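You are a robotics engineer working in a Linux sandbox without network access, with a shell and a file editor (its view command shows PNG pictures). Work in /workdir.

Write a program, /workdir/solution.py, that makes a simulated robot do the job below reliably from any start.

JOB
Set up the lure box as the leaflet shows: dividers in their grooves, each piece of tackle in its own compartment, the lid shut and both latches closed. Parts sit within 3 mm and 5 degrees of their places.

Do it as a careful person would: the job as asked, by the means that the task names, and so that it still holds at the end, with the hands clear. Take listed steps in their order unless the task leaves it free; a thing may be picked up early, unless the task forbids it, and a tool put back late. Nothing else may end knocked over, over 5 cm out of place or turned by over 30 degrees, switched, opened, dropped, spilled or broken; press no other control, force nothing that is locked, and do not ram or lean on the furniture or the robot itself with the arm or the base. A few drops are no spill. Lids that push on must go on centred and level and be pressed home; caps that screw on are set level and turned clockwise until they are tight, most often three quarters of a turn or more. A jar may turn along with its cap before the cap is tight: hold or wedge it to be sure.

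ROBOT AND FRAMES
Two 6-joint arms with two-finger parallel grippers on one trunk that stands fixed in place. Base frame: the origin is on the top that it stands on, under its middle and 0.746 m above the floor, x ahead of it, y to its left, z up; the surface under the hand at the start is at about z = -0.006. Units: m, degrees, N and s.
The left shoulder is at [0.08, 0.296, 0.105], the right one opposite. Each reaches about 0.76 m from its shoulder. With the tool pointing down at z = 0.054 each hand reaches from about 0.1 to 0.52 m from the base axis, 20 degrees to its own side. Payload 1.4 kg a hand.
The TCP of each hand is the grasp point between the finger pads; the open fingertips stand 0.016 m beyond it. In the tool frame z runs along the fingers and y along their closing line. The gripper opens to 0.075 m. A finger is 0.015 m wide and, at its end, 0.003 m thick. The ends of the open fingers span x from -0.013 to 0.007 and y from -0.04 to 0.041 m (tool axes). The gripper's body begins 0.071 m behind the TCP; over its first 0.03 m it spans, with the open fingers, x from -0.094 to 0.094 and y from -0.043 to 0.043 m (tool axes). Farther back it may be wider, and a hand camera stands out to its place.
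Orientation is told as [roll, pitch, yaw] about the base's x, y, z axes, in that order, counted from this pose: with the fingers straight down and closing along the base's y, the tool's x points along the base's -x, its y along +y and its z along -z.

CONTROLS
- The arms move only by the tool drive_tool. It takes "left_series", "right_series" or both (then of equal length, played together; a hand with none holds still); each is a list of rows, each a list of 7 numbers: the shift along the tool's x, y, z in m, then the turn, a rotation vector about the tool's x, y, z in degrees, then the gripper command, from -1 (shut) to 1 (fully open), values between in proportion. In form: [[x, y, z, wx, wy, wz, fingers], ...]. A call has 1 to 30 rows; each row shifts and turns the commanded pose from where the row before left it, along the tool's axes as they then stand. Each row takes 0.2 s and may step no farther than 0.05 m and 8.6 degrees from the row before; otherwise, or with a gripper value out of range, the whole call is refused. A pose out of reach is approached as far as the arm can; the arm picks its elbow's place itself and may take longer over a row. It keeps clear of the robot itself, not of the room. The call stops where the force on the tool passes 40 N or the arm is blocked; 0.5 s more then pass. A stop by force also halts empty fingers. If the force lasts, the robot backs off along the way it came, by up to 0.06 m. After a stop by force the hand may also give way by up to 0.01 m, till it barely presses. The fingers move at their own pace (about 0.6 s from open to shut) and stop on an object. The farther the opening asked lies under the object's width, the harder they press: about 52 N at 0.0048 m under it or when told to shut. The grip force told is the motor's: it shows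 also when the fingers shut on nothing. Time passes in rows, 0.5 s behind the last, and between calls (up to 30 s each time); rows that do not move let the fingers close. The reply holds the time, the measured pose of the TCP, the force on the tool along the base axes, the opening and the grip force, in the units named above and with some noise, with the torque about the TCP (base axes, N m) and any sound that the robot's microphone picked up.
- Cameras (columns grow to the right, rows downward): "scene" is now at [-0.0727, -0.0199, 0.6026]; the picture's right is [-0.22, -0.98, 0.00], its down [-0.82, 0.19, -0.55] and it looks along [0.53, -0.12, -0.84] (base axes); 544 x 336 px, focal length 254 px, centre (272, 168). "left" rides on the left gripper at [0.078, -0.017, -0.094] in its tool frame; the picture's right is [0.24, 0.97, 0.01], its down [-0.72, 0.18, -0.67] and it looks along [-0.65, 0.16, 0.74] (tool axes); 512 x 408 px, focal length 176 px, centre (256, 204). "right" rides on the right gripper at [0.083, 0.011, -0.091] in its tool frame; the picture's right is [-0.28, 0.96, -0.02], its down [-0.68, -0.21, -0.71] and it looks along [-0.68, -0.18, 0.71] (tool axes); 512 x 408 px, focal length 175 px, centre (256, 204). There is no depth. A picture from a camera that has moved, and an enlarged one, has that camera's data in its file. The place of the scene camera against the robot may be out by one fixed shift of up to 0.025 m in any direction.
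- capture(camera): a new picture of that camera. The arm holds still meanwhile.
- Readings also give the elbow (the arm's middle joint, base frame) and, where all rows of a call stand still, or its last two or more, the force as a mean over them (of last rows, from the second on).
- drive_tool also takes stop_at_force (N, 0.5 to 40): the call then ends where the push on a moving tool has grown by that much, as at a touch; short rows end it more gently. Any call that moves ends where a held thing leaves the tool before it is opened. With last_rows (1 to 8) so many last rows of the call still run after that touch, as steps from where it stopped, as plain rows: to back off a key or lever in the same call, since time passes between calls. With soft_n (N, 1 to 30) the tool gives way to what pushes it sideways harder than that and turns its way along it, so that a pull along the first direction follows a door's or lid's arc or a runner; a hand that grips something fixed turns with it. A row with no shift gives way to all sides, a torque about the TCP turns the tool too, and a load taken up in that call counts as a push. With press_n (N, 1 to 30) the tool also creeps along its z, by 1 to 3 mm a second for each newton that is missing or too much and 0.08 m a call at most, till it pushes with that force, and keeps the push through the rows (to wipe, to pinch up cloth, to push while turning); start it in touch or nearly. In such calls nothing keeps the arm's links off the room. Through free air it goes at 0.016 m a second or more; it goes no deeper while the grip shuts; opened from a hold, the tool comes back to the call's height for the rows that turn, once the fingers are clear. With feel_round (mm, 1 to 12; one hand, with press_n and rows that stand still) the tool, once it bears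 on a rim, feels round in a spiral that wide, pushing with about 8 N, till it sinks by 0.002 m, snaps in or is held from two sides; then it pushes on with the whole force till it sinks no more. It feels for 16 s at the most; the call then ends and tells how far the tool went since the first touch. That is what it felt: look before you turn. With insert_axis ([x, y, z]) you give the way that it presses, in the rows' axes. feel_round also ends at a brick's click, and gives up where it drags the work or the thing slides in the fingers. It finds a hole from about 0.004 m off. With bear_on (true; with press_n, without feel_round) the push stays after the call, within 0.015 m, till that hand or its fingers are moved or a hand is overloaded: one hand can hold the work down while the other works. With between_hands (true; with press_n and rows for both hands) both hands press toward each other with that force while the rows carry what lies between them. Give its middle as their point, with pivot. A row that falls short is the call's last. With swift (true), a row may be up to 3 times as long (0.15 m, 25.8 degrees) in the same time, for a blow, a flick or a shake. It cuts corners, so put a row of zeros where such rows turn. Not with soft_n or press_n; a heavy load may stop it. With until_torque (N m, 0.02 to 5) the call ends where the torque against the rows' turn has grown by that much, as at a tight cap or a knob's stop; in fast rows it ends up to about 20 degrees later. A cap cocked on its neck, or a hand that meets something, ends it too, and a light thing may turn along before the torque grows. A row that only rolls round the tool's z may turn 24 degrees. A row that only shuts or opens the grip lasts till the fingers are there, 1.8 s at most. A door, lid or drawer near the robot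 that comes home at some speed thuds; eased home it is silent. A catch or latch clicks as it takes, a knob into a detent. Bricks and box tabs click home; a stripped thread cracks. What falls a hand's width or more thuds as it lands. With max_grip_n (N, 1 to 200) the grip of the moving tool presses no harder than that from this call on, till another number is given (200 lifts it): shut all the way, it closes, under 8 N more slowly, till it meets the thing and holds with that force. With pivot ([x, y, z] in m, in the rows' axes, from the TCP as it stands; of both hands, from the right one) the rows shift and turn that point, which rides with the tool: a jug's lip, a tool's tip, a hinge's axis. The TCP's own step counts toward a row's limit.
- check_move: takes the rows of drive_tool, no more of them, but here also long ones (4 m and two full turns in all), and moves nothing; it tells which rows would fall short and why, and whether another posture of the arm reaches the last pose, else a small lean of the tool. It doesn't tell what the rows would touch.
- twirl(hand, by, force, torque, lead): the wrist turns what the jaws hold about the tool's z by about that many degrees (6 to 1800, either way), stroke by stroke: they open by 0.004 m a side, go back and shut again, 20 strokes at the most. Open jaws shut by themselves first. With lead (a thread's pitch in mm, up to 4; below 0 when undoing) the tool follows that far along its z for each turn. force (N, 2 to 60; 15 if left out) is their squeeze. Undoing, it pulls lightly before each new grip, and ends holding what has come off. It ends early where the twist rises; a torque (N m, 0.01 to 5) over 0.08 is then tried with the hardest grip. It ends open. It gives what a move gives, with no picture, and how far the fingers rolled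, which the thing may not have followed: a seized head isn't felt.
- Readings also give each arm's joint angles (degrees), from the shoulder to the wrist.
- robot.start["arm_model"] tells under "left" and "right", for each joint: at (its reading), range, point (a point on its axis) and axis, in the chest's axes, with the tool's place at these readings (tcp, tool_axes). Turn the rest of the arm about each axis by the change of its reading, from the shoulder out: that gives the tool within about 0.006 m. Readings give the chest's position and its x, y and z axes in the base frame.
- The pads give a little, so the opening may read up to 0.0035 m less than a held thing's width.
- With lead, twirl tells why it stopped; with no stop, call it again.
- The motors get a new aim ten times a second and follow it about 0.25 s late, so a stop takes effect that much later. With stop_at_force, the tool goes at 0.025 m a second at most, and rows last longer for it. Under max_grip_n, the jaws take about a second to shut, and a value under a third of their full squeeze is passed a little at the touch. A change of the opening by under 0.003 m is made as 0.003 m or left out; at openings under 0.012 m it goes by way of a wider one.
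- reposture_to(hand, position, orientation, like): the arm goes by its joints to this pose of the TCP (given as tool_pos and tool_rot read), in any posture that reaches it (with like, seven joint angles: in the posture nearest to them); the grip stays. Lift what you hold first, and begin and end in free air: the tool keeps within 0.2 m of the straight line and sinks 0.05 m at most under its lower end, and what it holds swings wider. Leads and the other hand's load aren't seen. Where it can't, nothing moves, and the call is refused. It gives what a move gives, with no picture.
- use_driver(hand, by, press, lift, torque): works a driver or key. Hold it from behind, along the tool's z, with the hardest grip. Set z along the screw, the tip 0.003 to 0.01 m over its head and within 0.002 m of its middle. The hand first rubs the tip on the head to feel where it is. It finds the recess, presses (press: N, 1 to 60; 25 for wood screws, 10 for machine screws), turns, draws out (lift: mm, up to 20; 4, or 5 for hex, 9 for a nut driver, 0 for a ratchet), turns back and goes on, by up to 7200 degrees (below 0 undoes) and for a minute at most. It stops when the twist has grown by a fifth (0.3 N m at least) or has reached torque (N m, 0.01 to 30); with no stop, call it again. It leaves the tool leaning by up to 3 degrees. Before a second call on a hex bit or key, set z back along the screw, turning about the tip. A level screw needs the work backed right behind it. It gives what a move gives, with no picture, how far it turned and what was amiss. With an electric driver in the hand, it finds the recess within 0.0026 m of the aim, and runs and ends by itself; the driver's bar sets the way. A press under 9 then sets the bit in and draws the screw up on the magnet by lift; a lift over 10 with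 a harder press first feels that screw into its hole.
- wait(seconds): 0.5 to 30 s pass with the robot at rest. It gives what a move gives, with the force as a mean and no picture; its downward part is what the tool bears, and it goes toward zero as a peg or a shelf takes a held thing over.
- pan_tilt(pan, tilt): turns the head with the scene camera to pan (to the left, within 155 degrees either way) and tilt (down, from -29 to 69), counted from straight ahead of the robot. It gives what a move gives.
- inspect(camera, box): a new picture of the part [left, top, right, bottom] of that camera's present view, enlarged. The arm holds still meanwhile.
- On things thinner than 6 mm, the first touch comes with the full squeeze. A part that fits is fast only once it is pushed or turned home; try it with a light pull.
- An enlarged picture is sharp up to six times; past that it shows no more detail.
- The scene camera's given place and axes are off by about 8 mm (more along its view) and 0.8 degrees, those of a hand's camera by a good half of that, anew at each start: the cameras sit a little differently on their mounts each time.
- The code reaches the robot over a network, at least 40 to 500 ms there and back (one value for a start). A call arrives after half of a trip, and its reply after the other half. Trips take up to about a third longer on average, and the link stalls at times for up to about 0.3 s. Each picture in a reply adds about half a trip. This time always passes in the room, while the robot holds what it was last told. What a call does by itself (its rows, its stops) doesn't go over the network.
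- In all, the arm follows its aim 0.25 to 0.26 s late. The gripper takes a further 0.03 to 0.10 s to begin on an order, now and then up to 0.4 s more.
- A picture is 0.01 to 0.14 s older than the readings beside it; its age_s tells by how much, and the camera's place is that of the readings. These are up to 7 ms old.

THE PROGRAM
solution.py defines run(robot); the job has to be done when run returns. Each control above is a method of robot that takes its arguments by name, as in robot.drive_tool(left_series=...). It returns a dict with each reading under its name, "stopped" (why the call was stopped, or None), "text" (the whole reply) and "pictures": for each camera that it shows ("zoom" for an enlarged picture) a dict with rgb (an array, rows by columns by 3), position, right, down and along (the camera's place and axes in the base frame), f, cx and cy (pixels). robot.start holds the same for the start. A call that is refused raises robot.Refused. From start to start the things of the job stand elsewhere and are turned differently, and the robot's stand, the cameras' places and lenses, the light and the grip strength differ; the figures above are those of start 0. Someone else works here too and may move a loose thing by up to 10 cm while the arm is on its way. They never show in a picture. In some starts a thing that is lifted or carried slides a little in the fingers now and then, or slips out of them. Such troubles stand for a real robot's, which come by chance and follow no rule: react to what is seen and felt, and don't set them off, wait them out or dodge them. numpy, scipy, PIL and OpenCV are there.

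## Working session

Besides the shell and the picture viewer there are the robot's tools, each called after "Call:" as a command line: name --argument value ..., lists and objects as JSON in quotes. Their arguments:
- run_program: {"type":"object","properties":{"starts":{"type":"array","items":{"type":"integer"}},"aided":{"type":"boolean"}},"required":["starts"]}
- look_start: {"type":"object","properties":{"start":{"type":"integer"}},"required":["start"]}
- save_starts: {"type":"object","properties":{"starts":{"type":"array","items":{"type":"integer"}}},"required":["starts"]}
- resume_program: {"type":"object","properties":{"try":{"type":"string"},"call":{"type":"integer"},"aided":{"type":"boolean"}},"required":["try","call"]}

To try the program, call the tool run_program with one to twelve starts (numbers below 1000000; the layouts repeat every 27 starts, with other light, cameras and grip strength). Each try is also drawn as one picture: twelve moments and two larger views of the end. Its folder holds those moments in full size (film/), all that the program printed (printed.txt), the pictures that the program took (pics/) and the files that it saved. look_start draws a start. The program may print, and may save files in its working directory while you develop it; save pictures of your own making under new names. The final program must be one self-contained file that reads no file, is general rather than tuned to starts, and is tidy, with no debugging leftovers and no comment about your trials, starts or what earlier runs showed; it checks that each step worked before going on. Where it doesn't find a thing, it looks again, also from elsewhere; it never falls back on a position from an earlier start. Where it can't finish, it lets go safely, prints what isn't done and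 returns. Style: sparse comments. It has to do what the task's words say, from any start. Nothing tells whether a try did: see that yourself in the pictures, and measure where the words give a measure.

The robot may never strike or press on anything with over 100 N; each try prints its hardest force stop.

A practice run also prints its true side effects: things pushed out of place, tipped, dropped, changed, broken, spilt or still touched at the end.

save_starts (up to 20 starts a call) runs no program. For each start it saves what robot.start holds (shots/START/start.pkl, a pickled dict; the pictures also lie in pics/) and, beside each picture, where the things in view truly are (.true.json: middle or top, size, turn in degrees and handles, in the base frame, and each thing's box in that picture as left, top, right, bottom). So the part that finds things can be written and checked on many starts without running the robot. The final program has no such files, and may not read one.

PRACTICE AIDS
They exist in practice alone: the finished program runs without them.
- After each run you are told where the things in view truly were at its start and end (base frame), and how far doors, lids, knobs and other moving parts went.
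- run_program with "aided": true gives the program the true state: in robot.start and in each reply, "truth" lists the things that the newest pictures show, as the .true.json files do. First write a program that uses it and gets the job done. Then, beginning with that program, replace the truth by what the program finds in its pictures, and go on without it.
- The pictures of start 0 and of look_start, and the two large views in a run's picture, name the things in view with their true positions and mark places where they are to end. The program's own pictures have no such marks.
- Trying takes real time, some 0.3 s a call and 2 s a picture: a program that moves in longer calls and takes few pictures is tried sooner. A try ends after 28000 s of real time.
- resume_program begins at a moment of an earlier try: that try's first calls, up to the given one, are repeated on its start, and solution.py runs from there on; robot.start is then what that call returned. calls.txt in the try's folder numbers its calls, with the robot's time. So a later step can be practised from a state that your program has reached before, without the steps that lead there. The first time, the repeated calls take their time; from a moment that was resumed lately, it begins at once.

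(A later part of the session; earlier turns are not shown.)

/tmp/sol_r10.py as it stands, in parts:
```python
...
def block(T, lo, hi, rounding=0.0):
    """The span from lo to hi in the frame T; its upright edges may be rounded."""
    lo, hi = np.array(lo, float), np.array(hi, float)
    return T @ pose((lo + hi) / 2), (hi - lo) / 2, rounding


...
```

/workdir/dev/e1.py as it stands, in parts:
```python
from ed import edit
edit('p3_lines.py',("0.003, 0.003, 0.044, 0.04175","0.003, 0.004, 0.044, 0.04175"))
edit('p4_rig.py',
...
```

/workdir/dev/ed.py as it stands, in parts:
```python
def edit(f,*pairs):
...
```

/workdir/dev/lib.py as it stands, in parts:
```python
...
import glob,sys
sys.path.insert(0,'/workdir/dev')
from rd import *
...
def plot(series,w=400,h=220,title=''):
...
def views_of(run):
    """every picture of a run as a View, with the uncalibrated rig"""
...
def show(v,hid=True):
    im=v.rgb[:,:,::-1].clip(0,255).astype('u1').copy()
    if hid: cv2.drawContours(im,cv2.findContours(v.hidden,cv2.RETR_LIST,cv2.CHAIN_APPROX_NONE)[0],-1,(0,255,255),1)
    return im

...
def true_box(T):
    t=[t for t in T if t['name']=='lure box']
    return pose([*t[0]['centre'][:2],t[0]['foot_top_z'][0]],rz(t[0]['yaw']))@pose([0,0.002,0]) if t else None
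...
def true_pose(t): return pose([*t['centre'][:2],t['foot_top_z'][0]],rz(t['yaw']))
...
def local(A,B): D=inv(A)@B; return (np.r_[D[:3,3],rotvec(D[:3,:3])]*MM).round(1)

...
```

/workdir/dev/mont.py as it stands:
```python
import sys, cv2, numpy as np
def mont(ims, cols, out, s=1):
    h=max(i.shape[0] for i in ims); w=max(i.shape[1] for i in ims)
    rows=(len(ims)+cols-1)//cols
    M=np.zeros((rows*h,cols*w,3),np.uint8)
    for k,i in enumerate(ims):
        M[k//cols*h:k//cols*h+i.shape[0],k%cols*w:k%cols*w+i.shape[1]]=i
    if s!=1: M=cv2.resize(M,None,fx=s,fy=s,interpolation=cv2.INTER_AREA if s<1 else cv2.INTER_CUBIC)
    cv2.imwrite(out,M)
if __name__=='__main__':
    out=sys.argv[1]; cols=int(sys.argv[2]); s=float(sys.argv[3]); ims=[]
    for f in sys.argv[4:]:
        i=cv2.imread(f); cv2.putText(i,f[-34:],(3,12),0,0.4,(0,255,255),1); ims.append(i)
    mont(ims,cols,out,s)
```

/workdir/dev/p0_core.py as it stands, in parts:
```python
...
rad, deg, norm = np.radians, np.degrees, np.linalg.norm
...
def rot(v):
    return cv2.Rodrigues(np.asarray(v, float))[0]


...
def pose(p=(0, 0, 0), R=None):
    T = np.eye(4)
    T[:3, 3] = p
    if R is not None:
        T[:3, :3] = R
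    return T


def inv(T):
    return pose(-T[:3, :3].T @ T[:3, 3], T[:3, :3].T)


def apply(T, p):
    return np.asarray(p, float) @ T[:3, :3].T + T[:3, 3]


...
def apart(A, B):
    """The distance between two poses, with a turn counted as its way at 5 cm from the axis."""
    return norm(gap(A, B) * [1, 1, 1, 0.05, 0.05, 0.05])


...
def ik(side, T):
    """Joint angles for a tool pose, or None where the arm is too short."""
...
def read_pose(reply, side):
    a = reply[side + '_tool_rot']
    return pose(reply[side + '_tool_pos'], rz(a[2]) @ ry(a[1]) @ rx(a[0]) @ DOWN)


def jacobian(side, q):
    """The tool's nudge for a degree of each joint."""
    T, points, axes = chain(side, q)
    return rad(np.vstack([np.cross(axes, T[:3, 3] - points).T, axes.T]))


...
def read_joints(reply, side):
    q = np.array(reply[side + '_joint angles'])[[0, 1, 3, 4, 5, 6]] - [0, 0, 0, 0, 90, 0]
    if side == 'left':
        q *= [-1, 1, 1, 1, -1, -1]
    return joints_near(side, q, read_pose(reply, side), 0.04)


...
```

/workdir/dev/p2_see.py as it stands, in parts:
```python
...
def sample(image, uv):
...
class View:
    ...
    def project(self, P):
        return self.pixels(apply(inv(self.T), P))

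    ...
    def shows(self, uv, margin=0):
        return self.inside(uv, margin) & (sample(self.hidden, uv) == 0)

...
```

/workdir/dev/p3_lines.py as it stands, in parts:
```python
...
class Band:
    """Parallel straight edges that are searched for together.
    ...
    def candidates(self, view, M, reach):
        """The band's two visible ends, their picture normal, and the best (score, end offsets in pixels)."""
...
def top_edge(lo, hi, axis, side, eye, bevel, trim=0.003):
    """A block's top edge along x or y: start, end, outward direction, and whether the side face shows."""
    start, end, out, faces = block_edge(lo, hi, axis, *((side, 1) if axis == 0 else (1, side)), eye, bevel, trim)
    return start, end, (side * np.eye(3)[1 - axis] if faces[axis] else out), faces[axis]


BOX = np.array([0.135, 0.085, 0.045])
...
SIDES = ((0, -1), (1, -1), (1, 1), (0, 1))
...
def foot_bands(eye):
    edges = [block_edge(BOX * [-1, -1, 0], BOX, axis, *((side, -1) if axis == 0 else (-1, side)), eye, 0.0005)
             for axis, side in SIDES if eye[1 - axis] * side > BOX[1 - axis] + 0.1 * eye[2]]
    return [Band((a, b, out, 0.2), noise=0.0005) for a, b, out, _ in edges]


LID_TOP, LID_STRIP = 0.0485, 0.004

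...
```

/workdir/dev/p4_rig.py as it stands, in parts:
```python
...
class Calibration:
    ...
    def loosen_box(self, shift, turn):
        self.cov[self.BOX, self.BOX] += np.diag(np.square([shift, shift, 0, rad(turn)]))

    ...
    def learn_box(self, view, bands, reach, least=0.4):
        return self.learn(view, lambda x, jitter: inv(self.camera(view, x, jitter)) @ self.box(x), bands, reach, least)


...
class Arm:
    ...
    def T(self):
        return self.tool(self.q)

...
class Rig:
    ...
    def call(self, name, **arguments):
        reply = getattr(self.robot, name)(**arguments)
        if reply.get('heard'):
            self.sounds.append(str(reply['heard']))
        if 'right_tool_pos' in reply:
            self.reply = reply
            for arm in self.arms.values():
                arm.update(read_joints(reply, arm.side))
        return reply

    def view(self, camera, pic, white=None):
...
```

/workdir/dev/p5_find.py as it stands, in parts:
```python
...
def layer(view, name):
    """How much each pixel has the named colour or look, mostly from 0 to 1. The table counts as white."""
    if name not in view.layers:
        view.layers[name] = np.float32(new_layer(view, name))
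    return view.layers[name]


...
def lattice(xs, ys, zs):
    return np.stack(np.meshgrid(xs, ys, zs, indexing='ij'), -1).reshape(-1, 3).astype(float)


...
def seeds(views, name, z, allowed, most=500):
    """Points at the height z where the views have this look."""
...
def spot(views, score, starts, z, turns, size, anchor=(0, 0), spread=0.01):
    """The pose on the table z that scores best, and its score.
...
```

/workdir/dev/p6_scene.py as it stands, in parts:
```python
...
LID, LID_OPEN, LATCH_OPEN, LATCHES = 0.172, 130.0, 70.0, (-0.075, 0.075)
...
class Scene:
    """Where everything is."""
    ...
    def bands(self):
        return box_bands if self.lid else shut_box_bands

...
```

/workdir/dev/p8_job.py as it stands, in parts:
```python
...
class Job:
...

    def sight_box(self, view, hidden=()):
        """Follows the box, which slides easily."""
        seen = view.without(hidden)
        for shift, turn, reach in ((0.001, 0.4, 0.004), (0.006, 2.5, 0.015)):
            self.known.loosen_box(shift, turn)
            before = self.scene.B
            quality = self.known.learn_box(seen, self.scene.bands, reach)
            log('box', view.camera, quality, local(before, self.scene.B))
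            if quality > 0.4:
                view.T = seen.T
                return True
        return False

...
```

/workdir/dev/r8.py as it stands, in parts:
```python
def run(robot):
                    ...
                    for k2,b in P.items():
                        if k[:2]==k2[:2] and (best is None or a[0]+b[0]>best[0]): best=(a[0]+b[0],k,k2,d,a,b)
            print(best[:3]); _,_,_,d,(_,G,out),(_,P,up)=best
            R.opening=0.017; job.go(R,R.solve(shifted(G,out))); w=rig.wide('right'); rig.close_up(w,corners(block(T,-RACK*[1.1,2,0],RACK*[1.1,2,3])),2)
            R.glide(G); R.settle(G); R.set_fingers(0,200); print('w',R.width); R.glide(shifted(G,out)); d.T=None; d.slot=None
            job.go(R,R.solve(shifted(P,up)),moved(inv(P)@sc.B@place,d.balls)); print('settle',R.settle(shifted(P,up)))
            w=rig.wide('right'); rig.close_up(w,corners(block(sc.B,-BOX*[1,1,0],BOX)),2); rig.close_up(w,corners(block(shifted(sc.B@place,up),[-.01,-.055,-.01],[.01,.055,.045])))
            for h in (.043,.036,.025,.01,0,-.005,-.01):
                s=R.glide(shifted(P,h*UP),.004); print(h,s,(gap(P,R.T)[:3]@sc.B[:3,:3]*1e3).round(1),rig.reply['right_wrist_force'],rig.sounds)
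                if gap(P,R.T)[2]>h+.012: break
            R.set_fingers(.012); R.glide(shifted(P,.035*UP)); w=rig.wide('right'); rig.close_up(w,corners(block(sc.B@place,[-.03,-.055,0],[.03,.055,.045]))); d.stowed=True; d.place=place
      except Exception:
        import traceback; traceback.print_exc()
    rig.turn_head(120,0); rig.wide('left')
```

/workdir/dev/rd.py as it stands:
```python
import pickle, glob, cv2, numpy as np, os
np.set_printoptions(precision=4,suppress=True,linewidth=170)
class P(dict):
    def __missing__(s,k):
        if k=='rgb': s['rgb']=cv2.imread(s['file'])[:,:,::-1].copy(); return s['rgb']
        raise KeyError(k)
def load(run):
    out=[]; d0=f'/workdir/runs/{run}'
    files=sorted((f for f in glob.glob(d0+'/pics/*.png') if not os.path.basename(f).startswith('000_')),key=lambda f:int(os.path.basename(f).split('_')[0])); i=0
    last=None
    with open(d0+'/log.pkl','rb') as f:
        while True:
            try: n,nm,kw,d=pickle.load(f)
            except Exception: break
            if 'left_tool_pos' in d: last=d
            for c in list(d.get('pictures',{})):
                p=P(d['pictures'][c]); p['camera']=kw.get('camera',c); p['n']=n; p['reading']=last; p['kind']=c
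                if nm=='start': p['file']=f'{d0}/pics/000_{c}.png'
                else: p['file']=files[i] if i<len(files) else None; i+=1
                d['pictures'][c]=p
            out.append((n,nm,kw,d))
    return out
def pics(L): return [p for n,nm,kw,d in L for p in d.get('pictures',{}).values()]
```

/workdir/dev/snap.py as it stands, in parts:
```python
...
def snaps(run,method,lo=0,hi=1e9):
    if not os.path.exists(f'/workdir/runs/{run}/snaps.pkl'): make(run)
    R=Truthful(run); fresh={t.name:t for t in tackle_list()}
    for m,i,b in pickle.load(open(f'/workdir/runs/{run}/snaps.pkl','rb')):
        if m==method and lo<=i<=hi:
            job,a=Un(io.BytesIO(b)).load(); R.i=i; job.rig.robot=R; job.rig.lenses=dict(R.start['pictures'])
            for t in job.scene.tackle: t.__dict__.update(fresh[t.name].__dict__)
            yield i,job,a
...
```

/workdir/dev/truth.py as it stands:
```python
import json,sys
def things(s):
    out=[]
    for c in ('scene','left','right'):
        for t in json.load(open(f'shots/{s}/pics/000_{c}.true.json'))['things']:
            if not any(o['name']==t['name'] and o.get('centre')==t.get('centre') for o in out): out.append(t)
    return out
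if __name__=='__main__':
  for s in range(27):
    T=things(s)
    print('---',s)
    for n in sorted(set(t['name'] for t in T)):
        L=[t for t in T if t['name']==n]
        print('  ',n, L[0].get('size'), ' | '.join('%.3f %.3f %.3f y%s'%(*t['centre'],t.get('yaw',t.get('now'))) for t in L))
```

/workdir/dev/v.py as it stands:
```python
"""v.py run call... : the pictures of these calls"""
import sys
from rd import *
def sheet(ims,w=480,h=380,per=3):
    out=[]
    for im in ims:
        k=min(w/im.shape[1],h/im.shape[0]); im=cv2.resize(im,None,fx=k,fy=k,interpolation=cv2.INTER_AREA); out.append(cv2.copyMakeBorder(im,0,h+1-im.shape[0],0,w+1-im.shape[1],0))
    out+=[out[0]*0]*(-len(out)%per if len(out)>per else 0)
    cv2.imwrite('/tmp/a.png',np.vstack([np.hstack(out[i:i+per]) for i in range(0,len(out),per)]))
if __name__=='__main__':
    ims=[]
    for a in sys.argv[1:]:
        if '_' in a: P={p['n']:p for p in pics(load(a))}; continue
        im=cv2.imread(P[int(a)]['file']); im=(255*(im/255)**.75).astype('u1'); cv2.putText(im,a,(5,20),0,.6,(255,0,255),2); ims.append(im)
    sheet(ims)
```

View /tmp/a.png

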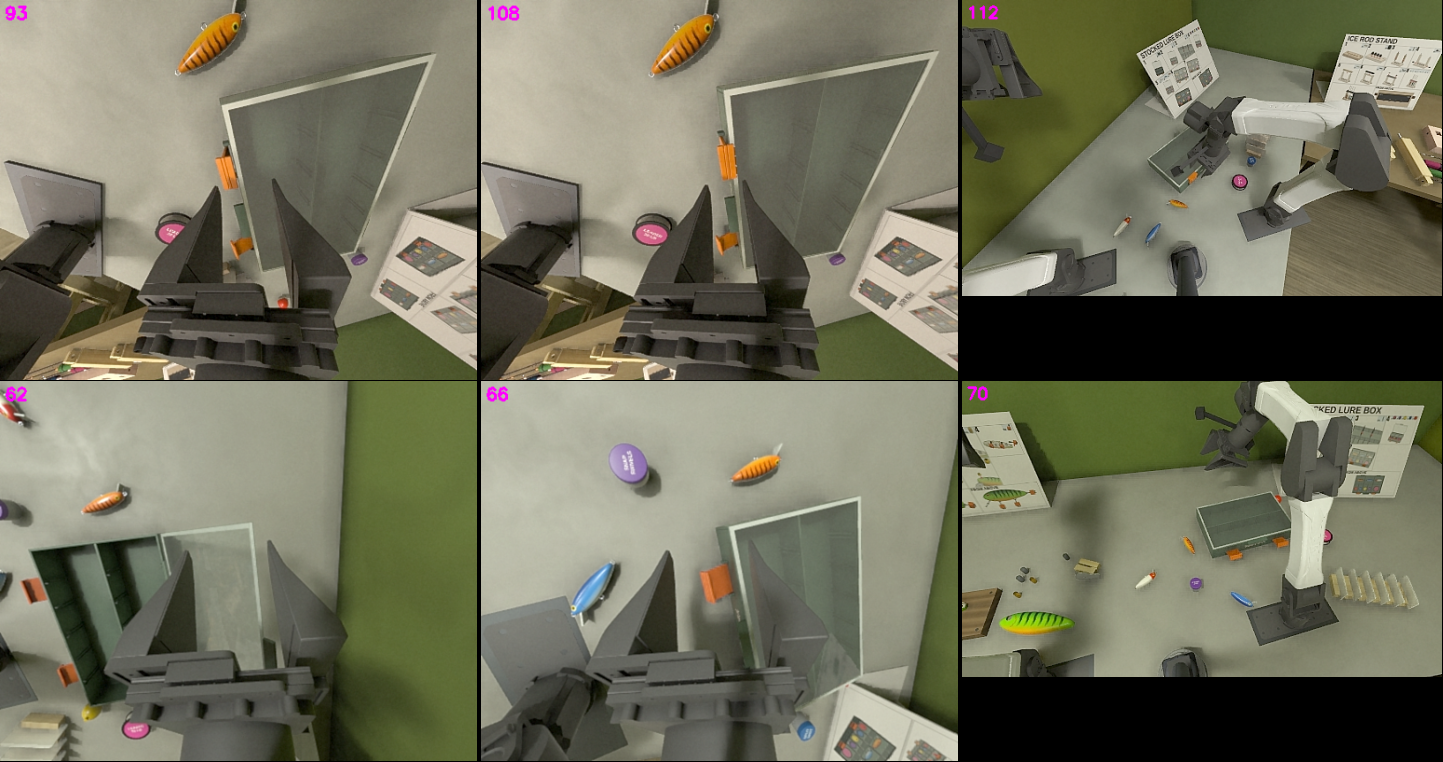

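```bash
cd /workdir/dev && cat > bt.py <<'E'
"""bt.py run: true moves of the box"""
import sys
from lib import *
for run in sys.argv[1:]:
    print(run); B0=last=None
    for n,nm,kw,d in load(run):
        for t in (d.get('truth') or [])*bool(d.get('pictures')):
            if t['name']=='lure box':
                B=true_pose(t); B0=B if B0 is None else B0
                if last is None or apart(B,last)>0.0012: print(' ',n,local(B0,B),t.get('size'),t.get('tilt'),{k:v for k,v in t.items() if k not in('name','centre','yaw','size','foot_top_z','box','tilt')} if last is None else ''); last=B
E
python3 bt.py 030_start111 030_start114 030_start121 | cut -c1-420
python3 - <<'E'
import sys; sys.path.insert(0,'/workdir/dev')
from lib import *
for n,nm,kw,d in load('030_start121'):
    if n in (62,63,64,65): print(n,nm,d['text'][:900].replace('\n',' | ') if n==63 else (d.get('right_tool_pos'),d.get('right_wrist_force')))
    if n==66: print([ (t['name'],t['centre']) for t in d['truth']])
E
```

```text
030_start111
  0 [0. 0. 0. 0. 0. 0.] [0.27, 0.177, 0.045] 0 {}
  101 [-0.1  1.4  0.   0.   0.   0. ] [0.27, 0.177, 0.045] 0 
030_start114
  0 [0. 0. 0. 0. 0. 0.] [0.27, 0.177, 0.045] 0 {}
  90 [-0.8  0.6  0.   0.   0.  -1. ] [0.27, 0.177, 0.045] 0 
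  108 [-2.9 18.2  0.   0.   0.  -4. ] [0.27, 0.177, 0.045] 0 
  165 [-2.3 19.   0.   0.   0.  -3. ] [0.27, 0.177, 0.045] 0 
  182 [ 0.1 35.8  0.   0.   0.  -1. ] [0.27, 0.177, 0.045] 0 
030_start121
  0 [0. 0. 0. 0. 0. 0.] [0.27, 0.177, 0.045] 0 {}
  66 [-1.6 49.   0.   0.   0.   5. ] [0.27, 0.177, 0.045] 0 
62 capture (None, None)
63 drive_tool time_s: 96.3 | left_tool_pos: [0.35, 0.298, 0.3822] | left_tool_rot: [0.5, -56.4, -1.0] | left_wrist_force: [-0.3, 1.3, -2.7] | left_torque: [-0.02, 0.11, -0.01] | left_gripper_width: 0.0749 | left_grip_force: 0.1 | left_joint angles: [0.4, -15.2, 0.0, 69.3, 69.5, 90.0, -0.3] | left_elbow: [0.0111, 0.3, 0.3601] | right_tool_pos: [0.4088, -0.1785, 0.2136] | right_tool_rot: [19.8, 27.6, -80.2] | right_wrist_force: [6.0, -2.2, 4.2] | right_torque: [0.03, 0.05, 0.05] | right_gripper_width: 0.06 | right_grip_force: 0.2 | right_joint angles: [0.4, 4.4, 0.0, 91.6, 66.5, 60.9, 90.0] | right_elbow: [0.0999, -0.3, 0.3679] | right joints allow a turn about the tool's z of: [20.0, -220.0] | chest position: [-0.0, -0.0001, 0.1051] | chest axes: [[1.0, 0.0, 0.0], [0.0, 1.0, 0.0], [0.0, 0.0, 1.0]] | head pan, tilt: [-30.5, 57.9]
64 drive_tool ([0.2639, -0.1706, 0.087], [3.2, -2.6, 2.5])
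65 drive_tool ([0.2361, -0.1684, 0.0989], [0.0, -0.5, -4.9])
[('lure box', [0.361, -0.282, 0.022]), ('divider', [0.085, -0.487, 0.025]), ('divider', [0.072, -0.519, 0.025]), ('divider', [0.058, -0.55, 0.025]), ('divider', [0.045, -0.581, 0.025]), ('divider', [0.031, -0.612, 0.025]), ('round bobber', [0.44, -0.44, 0.017]), ('split shot tub', [0.362, -0.509, 0.014]), ('round bobber', [0.195, -0.445, 0.017]), ('swivel tub', [0.2, -0.08, 0.014]), ('leader spool', [0.258, -0.509, 0.009]), ('small crankbait', [0.336, -0.091, 0.009]), ('small crankbait', [0.131, -0.19, 0.009]), ('small crankbait', [0.254, 0.047, 0.009]), ('left lure box latch', [0.256, -0.211, 0.028]), ('lure box lid', [0.363, -0.282, 0.047])]
```

```bash
cd /workdir/dev && cat h3.py; cat > k1.py <<'E'
from lib import *
X=[];Y=[]
for run in ('030_start114','029_start116'):
    L=load(run); cmd=read_pose(L[0][3],'right')
    for n,nm,kw,d in L[1:]:
        if nm=='drive_tool' and 'right_series' in kw:
            for r in kw['right_series']: cmd=cmd@pose(r[:3],rot(rad(r[3:6])))
            if d['stopped'] or 'arm can' in d['text']: print('break',run,n); break
            q=read_joints(d,'right'); a=ik('right',cmd)
            if a is None: continue
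            tau=deg(jacobian('right',q)).T@np.r_[d['right_wrist_force'],d['right_torque']]
            X.append(a-q); Y.append(-tau)
            if run[:3]=='030' and 94<=n<=107: print(n,(a-q).round(2),(-tau).round(2),d['right_wrist_force'])
X=np.array(X);Y=np.array(Y)
for j in range(6):
    k=np.polyfit(X[:,j],Y[:,j],1); print(j,k,deg(k[0]),np.std(Y[:,j]-np.polyval(k,X[:,j])))
cv2.imwrite('/tmp/a.png',np.vstack([np.hstack([plot([(X[:,j],Y[:,j])],title=str(j)) for j in r]) for r in ((0,1,2),(3,4,5))]))
E
python3 k1.py
```

```text
import sys,time; sys.path.insert(0,'/workdir/dev')
from lib import *
f=lambda S:('%4.1f %s %s'%(S[0].merit,S[0].arm.side[0],','.join(map(str,S[0].style[-4 if len(S[0].style)>4 else 1:]))) if S else 'NONE').ljust(22)
for n in (110,111,113,121,132,133):
    job=fake_job(n); sc=job.scene; t0=time.time()
    for t in sc.tackle+sc.dividers: t.T=None
    o=[f(strokes(sc,lid_stroke,lid_styles(),CAGE,['lid',*LATCHES]))]; t1=time.time(); sc.lid=0
    for x in LATCHES:
        o+=[f(strokes(sc,latch_stroke,latch_styles(x,(25,15,5,-5),range(0,-181,-30)),0,['lid',x])),f(strokes(sc,pinch_stroke,latch_styles(x,(12,7,2),(0,180)),PINCH,['lid',x]))]
    print(n,*o,round(t1-t0,1),round(time.time()-t1,1),flush=True)
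94 [ 0.31  0.59  0.53 -0.56  0.41  0.35] [ 0.59  0.44  0.71  0.17 -0.29  0.02] [2.1, -1.3, 2.0]
95 [-0.4   1.44  1.72 -1.59 -0.14 -0.41] [-0.19  2.43  2.33  0.21  0.45 -0.09] [-1.7, -0.3, 9.4]
96 [-0.31  1.82  2.02 -1.49  1.15  0.72] [-0.23  2.95  2.95  0.37  0.5  -0.04] [-1.5, -0.3, 11.3]
97 [ 0.54  1.97  2.18 -0.04  1.15  0.36] [ 0.75  3.49  3.61  0.66  0.03 -0.1 ] [0.9, -2.8, 12.8]
98 [ 0.41  2.33  2.41  0.39  1.15 -0.74] [ 0.63  3.39  3.29  0.58  0.04 -0.12] [0.0, -2.8, 12.1]
99 [ 0.44  2.71  3.02  0.87  1.15 -0.67] [ 0.74  4.55  4.58  0.93  0.13 -0.22] [0.1, -2.9, 16.1]
100 [ 0.46  2.72  2.93  1.39  1.13 -0.67] [ 0.68  4.17  4.25  0.9   0.09 -0.18] [0.3, -2.6, 14.7]
101 [ 0.43  2.72  2.95  1.62  1.07 -0.68] [ 0.44  3.83  3.64  0.56  0.2  -0.19] [-1.0, -2.5, 13.9]
102 [ 0.43  2.72  2.95  1.62  1.07 -0.68] [ 0.73  3.56  3.29  0.48 -0.01 -0.14] [-0.4, -3.5, 12.8]
103 [ 0.43  2.73  2.84  2.21  1.14 -0.67] [ 0.57  3.93  4.12  0.94  0.19 -0.25] [0.3, -1.8, 13.8]
104 [ 0.43  2.73  2.84  2.21  1.14 -0.67] [ 0.91  3.89  4.03  0.88 -0.08 -0.21] [1.0, -2.9, 13.7]
105 [ 0.42  2.74  2.85  2.58  1.26 -0.76] [ 0.65  3.57  3.23  0.43  0.07 -0.1 ] [-0.7, -3.6, 12.9]
106 [ 0.42  2.74  2.85  2.58  1.26 -0.76] [ 0.23  3.54  3.12  0.34  0.27 -0.08] [-1.8, -2.7, 12.9]
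107 [-0.28 -0.99 -1.08  0.65  0.47 -0.06] [-0.49 -0.79 -1.3  -0.43  0.21  0.07] [-2.2, 0.3, -3.2]
0 [ 0.743  -0.0141] 42.57223588428836 0.3332177774352403
1 [0.2792 0.1681] 15.99961643581031 1.1515553856189404
2 [ 1.4693 -0.0131] 84.18477524507121 1.0471750834436593
3 [-0.325   0.0385] -18.62209312684527 1.2390495593914301
4 [ 0.0221 -0.0034] 1.2662791091415195 0.1750788937931887
5 [ 0.1019 -0.0012] 5.836128659692476 0.1274548684288971
```

View /tmp/a.png

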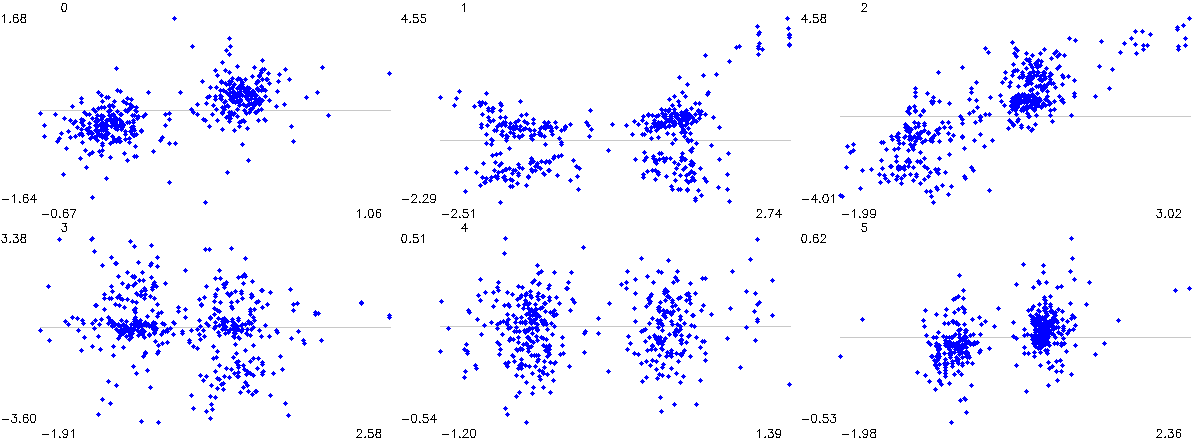

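```bash
cd /workdir/dev && sed -i "s/^METHODS=.*/METHODS='sight sight_held stow locate check_seats shut_lid close_latch recover keep survey fit_divider sight_box find_box put_back'.split()/" snap.py && cat > s1.py <<'E'
from snap import *
from v import sheet
def cur_view(job):
    R=job.rig.robot; p=list(R.L[R.i][3]['pictures'].values())[0]; return job.rig.view(p['camera'],p)
def draw_bands(im,v,B,bands,k=1):
    M=inv(v.T)@B
    for b in bands(inv(M)[:3,3]):
        r=b.candidates(v,M,0.0007)
        if r is None: continue
        for e in b.edges:
            for p in v.project(apply(B,np.linspace(e[0],e[1],40))): cv2.circle(im,tuple(np.round(((p+.5)*k-.5)*16).astype(int)),14,(0,0,255),-1,cv2.LINE_AA,4)
        cv2.putText(im,'%.2f'%(r[4][0][0]/len(b.edges)),tuple((v.project(apply(B,r[0].mean(0)))*k).astype(int)),0,.6,(255,0,255),2)
if __name__=='__main__':
    ims=[]
    for run,calls in (('030_start111',(55,94,101,111)),('030_start114',(82,85))):
        for i,job,a in snaps(run,'sight_box',min(calls),max(calls)):
            if i in calls:
                v=cur_view(job); job.known.loosen_box(.004,1); q=job.known.learn_box(v,shut_box_bands,0.008,0.2); print(run,i,q)
                im=cv2.resize(show(v),None,fx=2,fy=2,interpolation=cv2.INTER_CUBIC); draw_bands(im,v,job.scene.B,shut_box_bands,2); ims.append(im)
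    sheet(ims,660,526)
E
python3 s1.py
```

```text
030_start111 164 165 30
030_start111 55 0.5378074954558769
030_start111 94 0.4472452472449141
030_start111 101 0.3900041238460504
030_start111 111 0.3625577116052427
030_start114 191 192 31
030_start114 82 0.4071486522486816
030_start114 85 0.5579765268953438
```

View /tmp/a.png

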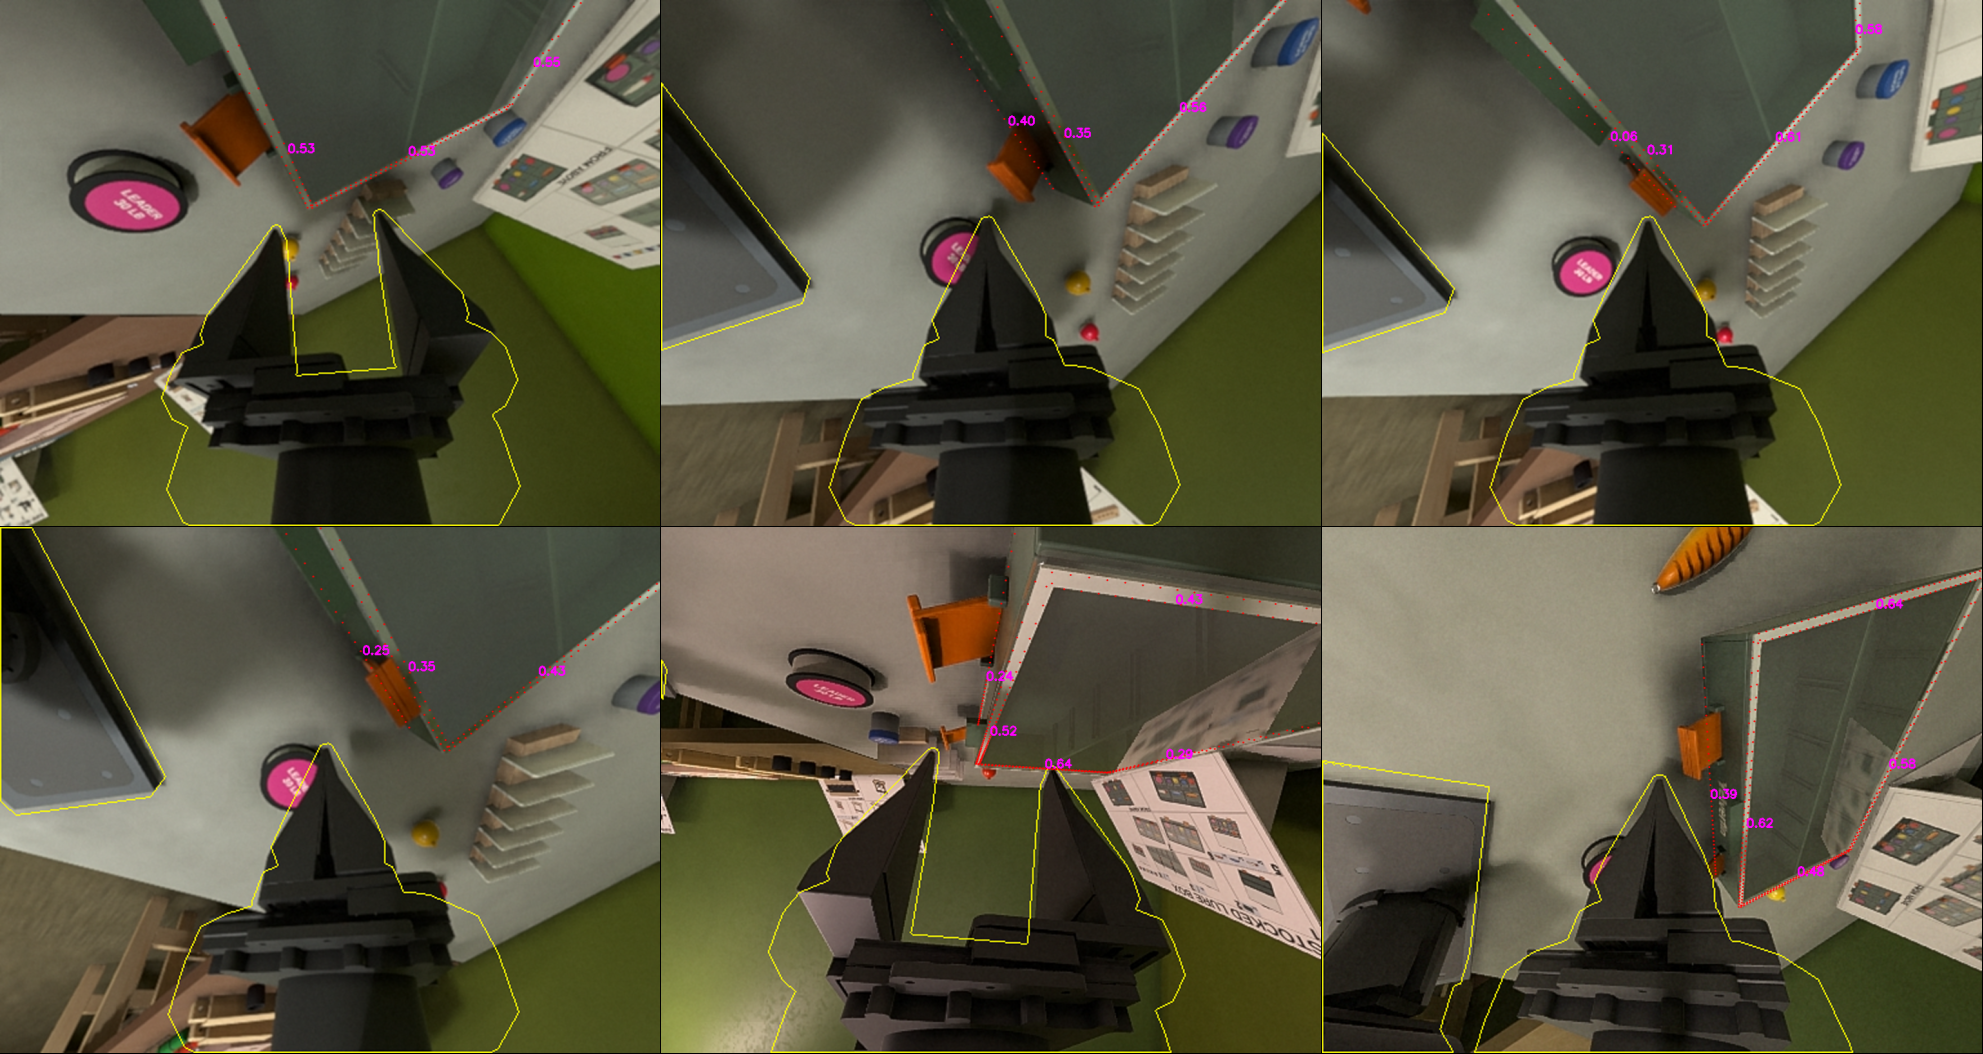

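```bash
cd /workdir/dev && cat > s2.py <<'E'
from s1 import *
import copy
data=[]
for run,calls in (('030_start111',(55,94,101,111)),('030_start114',(82,85,90,93))):
    for i,job,a in snaps(run,'sight_box',min(calls),max(calls)):
        if i in calls: data.append((job,cur_view(job)))
def mk(inset,strip,top,blocks):
    def bands(eye):
        lo, hi = (BOX-[inset,inset,0]) * [-1, -1, 1], np.array([*(BOX[:2]-inset), top]); out_=[]
        for axis, side in SIDES:
            a, b = lo.copy(), hi.copy()
            (a if side > 0 else b)[1 - axis] = side * (BOX[1 - axis] - strip)
            *outer, out, faced = top_edge(a, b, axis, side, eye, 0.0001)
            *inner, into, _ = top_edge(a, b, axis, -side, eye, 0.0001)
            out_.append(Band((*inner, -into, 0.1), (*outer, -out, 0.5), noise=0.0004,blocks=blocks))
        f=foot_bands(eye)
        for b in f: b.blocks=blocks
        return out_+f
    return bands
BL=[block(pose(),[-.03,-.097,.044],[.03,-.0855,.048])]+[block(pose([x,0,0]),[-.022,-.115,.015],[.022,-.0855,.04]) for x in LATCHES]
for inset,strip,top,bl in [(0,.004,.0485,[])]+[(i,s,t,BL) for i in (0,.0005,.001) for s in (.0035,.004,.0045) for t in (.048,.049)]:
    qs=[]
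    for job,v in data:
        k=copy.deepcopy(job.known); k.loosen_box(.004,1); qs.append(k.learn_box(copy.copy(v),mk(inset,strip,top,bl),0.008,0.2))
    print(inset,strip,top,np.round(qs,2),np.mean(qs).round(3))
E
python3 s2.py
```

```text
0 0.004 0.0485 [0.55 0.45 0.4  0.37 0.42 0.58 0.53 0.65] 0.495
0 0.0035 0.048 [0.47 0.43 0.39 0.31 0.39 0.47 0.44 0.51] 0.425
0 0.0035 0.049 [0.47 0.42 0.39 0.32 0.39 0.48 0.49 0.51] 0.433
0 0.004 0.048 [0.55 0.46 0.45 0.36 0.4  0.55 0.59 0.65] 0.502
0 0.004 0.049 [0.55 0.45 0.45 0.36 0.44 0.59 0.59 0.66] 0.513
0 0.0045 0.048 [0.61 0.48 0.52 0.39 0.48 0.69 0.66 0.74] 0.572
0 0.0045 0.049 [0.61 0.49 0.52 0.39 0.61 0.69 0.68 0.74] 0.59
0.0005 0.0035 0.048 [0.41 0.35 0.34 0.29 0.39 0.44 0.45 0.45] 0.391
0.0005 0.0035 0.049 [0.42 0.35 0.34 0.29 0.41 0.45 0.45 0.45] 0.395
0.0005 0.004 0.048 [0.47 0.42 0.39 0.31 0.43 0.45 0.49 0.51] 0.434
0.0005 0.004 0.049 [0.47 0.37 0.39 0.32 0.38 0.49 0.49 0.51] 0.428
0.0005 0.0045 0.048 [0.55 0.45 0.45 0.36 0.46 0.6  0.59 0.66] 0.515
0.0005 0.0045 0.049 [0.55 0.4  0.45 0.36 0.46 0.6  0.59 0.66] 0.51
0.001 0.0035 0.048 [0.44 0.37 0.38 0.28 0.44 0.43 0.48 0.44] 0.407
0.001 0.0035 0.049 [0.44 0.37 0.38 0.28 0.44 0.44 0.48 0.44] 0.408
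0.001 0.004 0.048 [0.42 0.36 0.34 0.29 0.43 0.44 0.46 0.46] 0.399
0.001 0.004 0.049 [0.42 0.35 0.34 0.29 0.43 0.45 0.47 0.46] 0.402
0.001 0.0045 0.048 [0.45 0.36 0.4  0.31 0.39 0.5  0.49 0.51] 0.425
0.001 0.0045 0.049 [0.47 0.37 0.39 0.34 0.43 0.47 0.49 0.52] 0.437
```

```bash
cd /workdir/dev && sed -i 's/for i in (0,.0005,.001) for s in (.0035,.004,.0045) for t in (.048,.049)/for i,s in ((0,.005),(0,.0055),(0,.006),(-.0005,.0045),(.0005,.0055)) for t in (.048,.0485,.049)/' s2.py && python3 s2.py
```

```text
0 0.004 0.0485 [0.55 0.45 0.4  0.37 0.42 0.58 0.53 0.65] 0.495
0 0.005 0.048 [0.62 0.51 0.59 0.39 0.51 0.68 0.68 0.69] 0.584
0 0.005 0.0485 [0.62 0.51 0.59 0.39 0.51 0.68 0.68 0.68] 0.583
0 0.005 0.049 [0.62 0.51 0.59 0.39 0.51 0.68 0.68 0.68] 0.583
0 0.0055 0.048 [0.63 0.52 0.6  0.38 0.55 0.64 0.62 0.56] 0.563
0 0.0055 0.0485 [0.63 0.51 0.6  0.38 0.55 0.64 0.62 0.56] 0.562
0 0.0055 0.049 [0.63 0.51 0.6  0.38 0.55 0.64 0.62 0.56] 0.561
0 0.006 0.048 [0.6  0.53 0.56 0.36 0.47 0.62 0.6  0.51] 0.531
0 0.006 0.0485 [0.6  0.54 0.56 0.36 0.46 0.62 0.6  0.51] 0.53
0 0.006 0.049 [0.6  0.54 0.56 0.36 0.46 0.62 0.6  0.5 ] 0.531
-0.0005 0.0045 0.048 [0.63 0.51 0.59 0.39 0.5  0.69 0.68 0.68] 0.583
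-0.0005 0.0045 0.0485 [0.62 0.51 0.59 0.39 0.52 0.68 0.68 0.69] 0.585
-0.0005 0.0045 0.049 [0.63 0.51 0.59 0.39 0.45 0.68 0.68 0.68] 0.576
0.0005 0.0055 0.048 [0.62 0.51 0.59 0.39 0.43 0.68 0.68 0.68] 0.574
0.0005 0.0055 0.0485 [0.62 0.51 0.59 0.39 0.43 0.68 0.68 0.68] 0.574
0.0005 0.0055 0.049 [0.63 0.51 0.59 0.39 0.43 0.68 0.68 0.68] 0.574
```

```bash
cd /workdir/dev && cat ed.py && python3 - <<'E'
from ed import edit
edit('p3_lines.py',("LID_TOP, LID_STRIP = 0.0485, 0.004","LID_TOP, LID_STRIP = 0.0485, 0.005"))
E
cat > s3.py <<'E'
from s1 import *
ims=[]
for run in ('030_start111','030_start114','030_start121'):
    rig,V=views_of(run)
    V=[v for v in V if v.camera=='scene' and v.n>65 and v.call!='inspect']; sc=Scene(rig)
    for v in V[:3]+V[-2:-1]:
        B=true_box(v.truth)
        if B is None: continue
        rig.known.rough_box=B
        P=apply(B,lattice(np.linspace(-0.12, 0.12, 9), np.linspace(-0.07, 0.07, 5), [0.047])); uv=v.project(P); ok=v.shows(uv)
        if ok.sum()<3: continue
        hsv=sample(layer(v,'hsv'),uv)[ok]
        starts = seeds([v], 'green', sc.z + 0.025, lambda P: norm(P[:, :2] - [0.25, 0], axis=1) < 0.9, 150)
        T, score = spot([v], box_score, starts, sc.z, 16, 0.13, spread=0.02)
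        print(run,v.n,ok.mean().round(2),np.percentile(hsv,[20,50,80],axis=0).T.round(2).tolist(),round(score,2),T is not None and local(B,T))
E
python3 s3.py
```

```text
def edit(f,*pairs):
    p='/workdir/dev/'+f; s=open(p).read()
    for a,b in pairs:
        if isinstance(a,tuple):
            assert s.count(a[0])==1,(f,a,s.count(a[0])); i=s.index(a[0]); j=s.index(a[1],i) if a[1] else len(s); s=s[:i]+b+s[j:]
        else:
            assert s.count(a)==1,(f,a,s.count(a)); s=s.replace(a,b)
    open(p,'w').write(s)
030_start111 113 1.0 [[150.03, 157.99, 163.61], [0.06, 0.09, 0.11], [0.54, 0.61, 0.66]] 0.61 [-11.    8.5   0.    0.    0.    3.5]
030_start111 115 0.96 [[151.24, 162.08, 171.27], [0.06, 0.08, 0.1], [0.54, 0.59, 0.65]] 0.52 [-9.3 11.9  0.   0.   0.   3.5]
030_start111 117 1.0 [[147.47, 158.06, 166.03], [0.06, 0.08, 0.1], [0.52, 0.56, 0.62]] 0.59 [-15.8  -0.8   0.    0.    0.    6.5]
030_start111 160 1.0 [[150.67, 158.37, 165.44], [0.06, 0.08, 0.1], [0.56, 0.63, 0.65]] 0.57 [-20.3   1.    0.    0.    0.    7.2]
030_start114 112 0.27 [[133.5, 140.18, 145.08], [0.05, 0.05, 0.07], [0.55, 0.56, 0.6]] 0.31 [-11.1 -39.5   0.    0.    0.   22.5]
030_start114 114 0.22 [[147.86, 154.01, 161.5], [0.05, 0.05, 0.06], [0.61, 0.65, 0.71]] 0.5 [ 5.3 25.6  0.   0.   0.   2.9]
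030_start114 116 0.38 [[111.44, 129.48, 138.71], [0.04, 0.05, 0.06], [0.49, 0.53, 0.57]] 0.33 [ -41.2 -130.2    0.    -0.    -0.  -129.2]
030_start114 187 1.0 [[124.91, 138.17, 145.53], [0.05, 0.07, 0.07], [0.55, 0.6, 0.62]] 0.23 [ 62.8 -75.7   0.    0.    0.  -53.4]
030_start121 70 0.93 [[154.45, 159.98, 167.77], [0.09, 0.1, 0.1], [0.55, 0.59, 0.62]] 0.74 [-10.4  14.7   0.    0.    0.    1.6]
030_start121 72 0.8 [[159.32, 167.87, 179.44], [0.09, 0.1, 0.11], [0.55, 0.6, 0.63]] 0.63 [15.2  8.2  0.   0.   0.  -1. ]
030_start121 74 0.89 [[144.92, 156.39, 159.42], [0.09, 0.1, 0.12], [0.5, 0.52, 0.57]] 0.84 [-0.7 -6.4  0.   0.   0.  -1.3]
030_start121 290 1.0 [[157.84, 164.77, 169.51], [0.09, 0.1, 0.11], [0.54, 0.59, 0.62]] 0.76 [-1.5  1.6  0.   0.   0.  -0.2]
```

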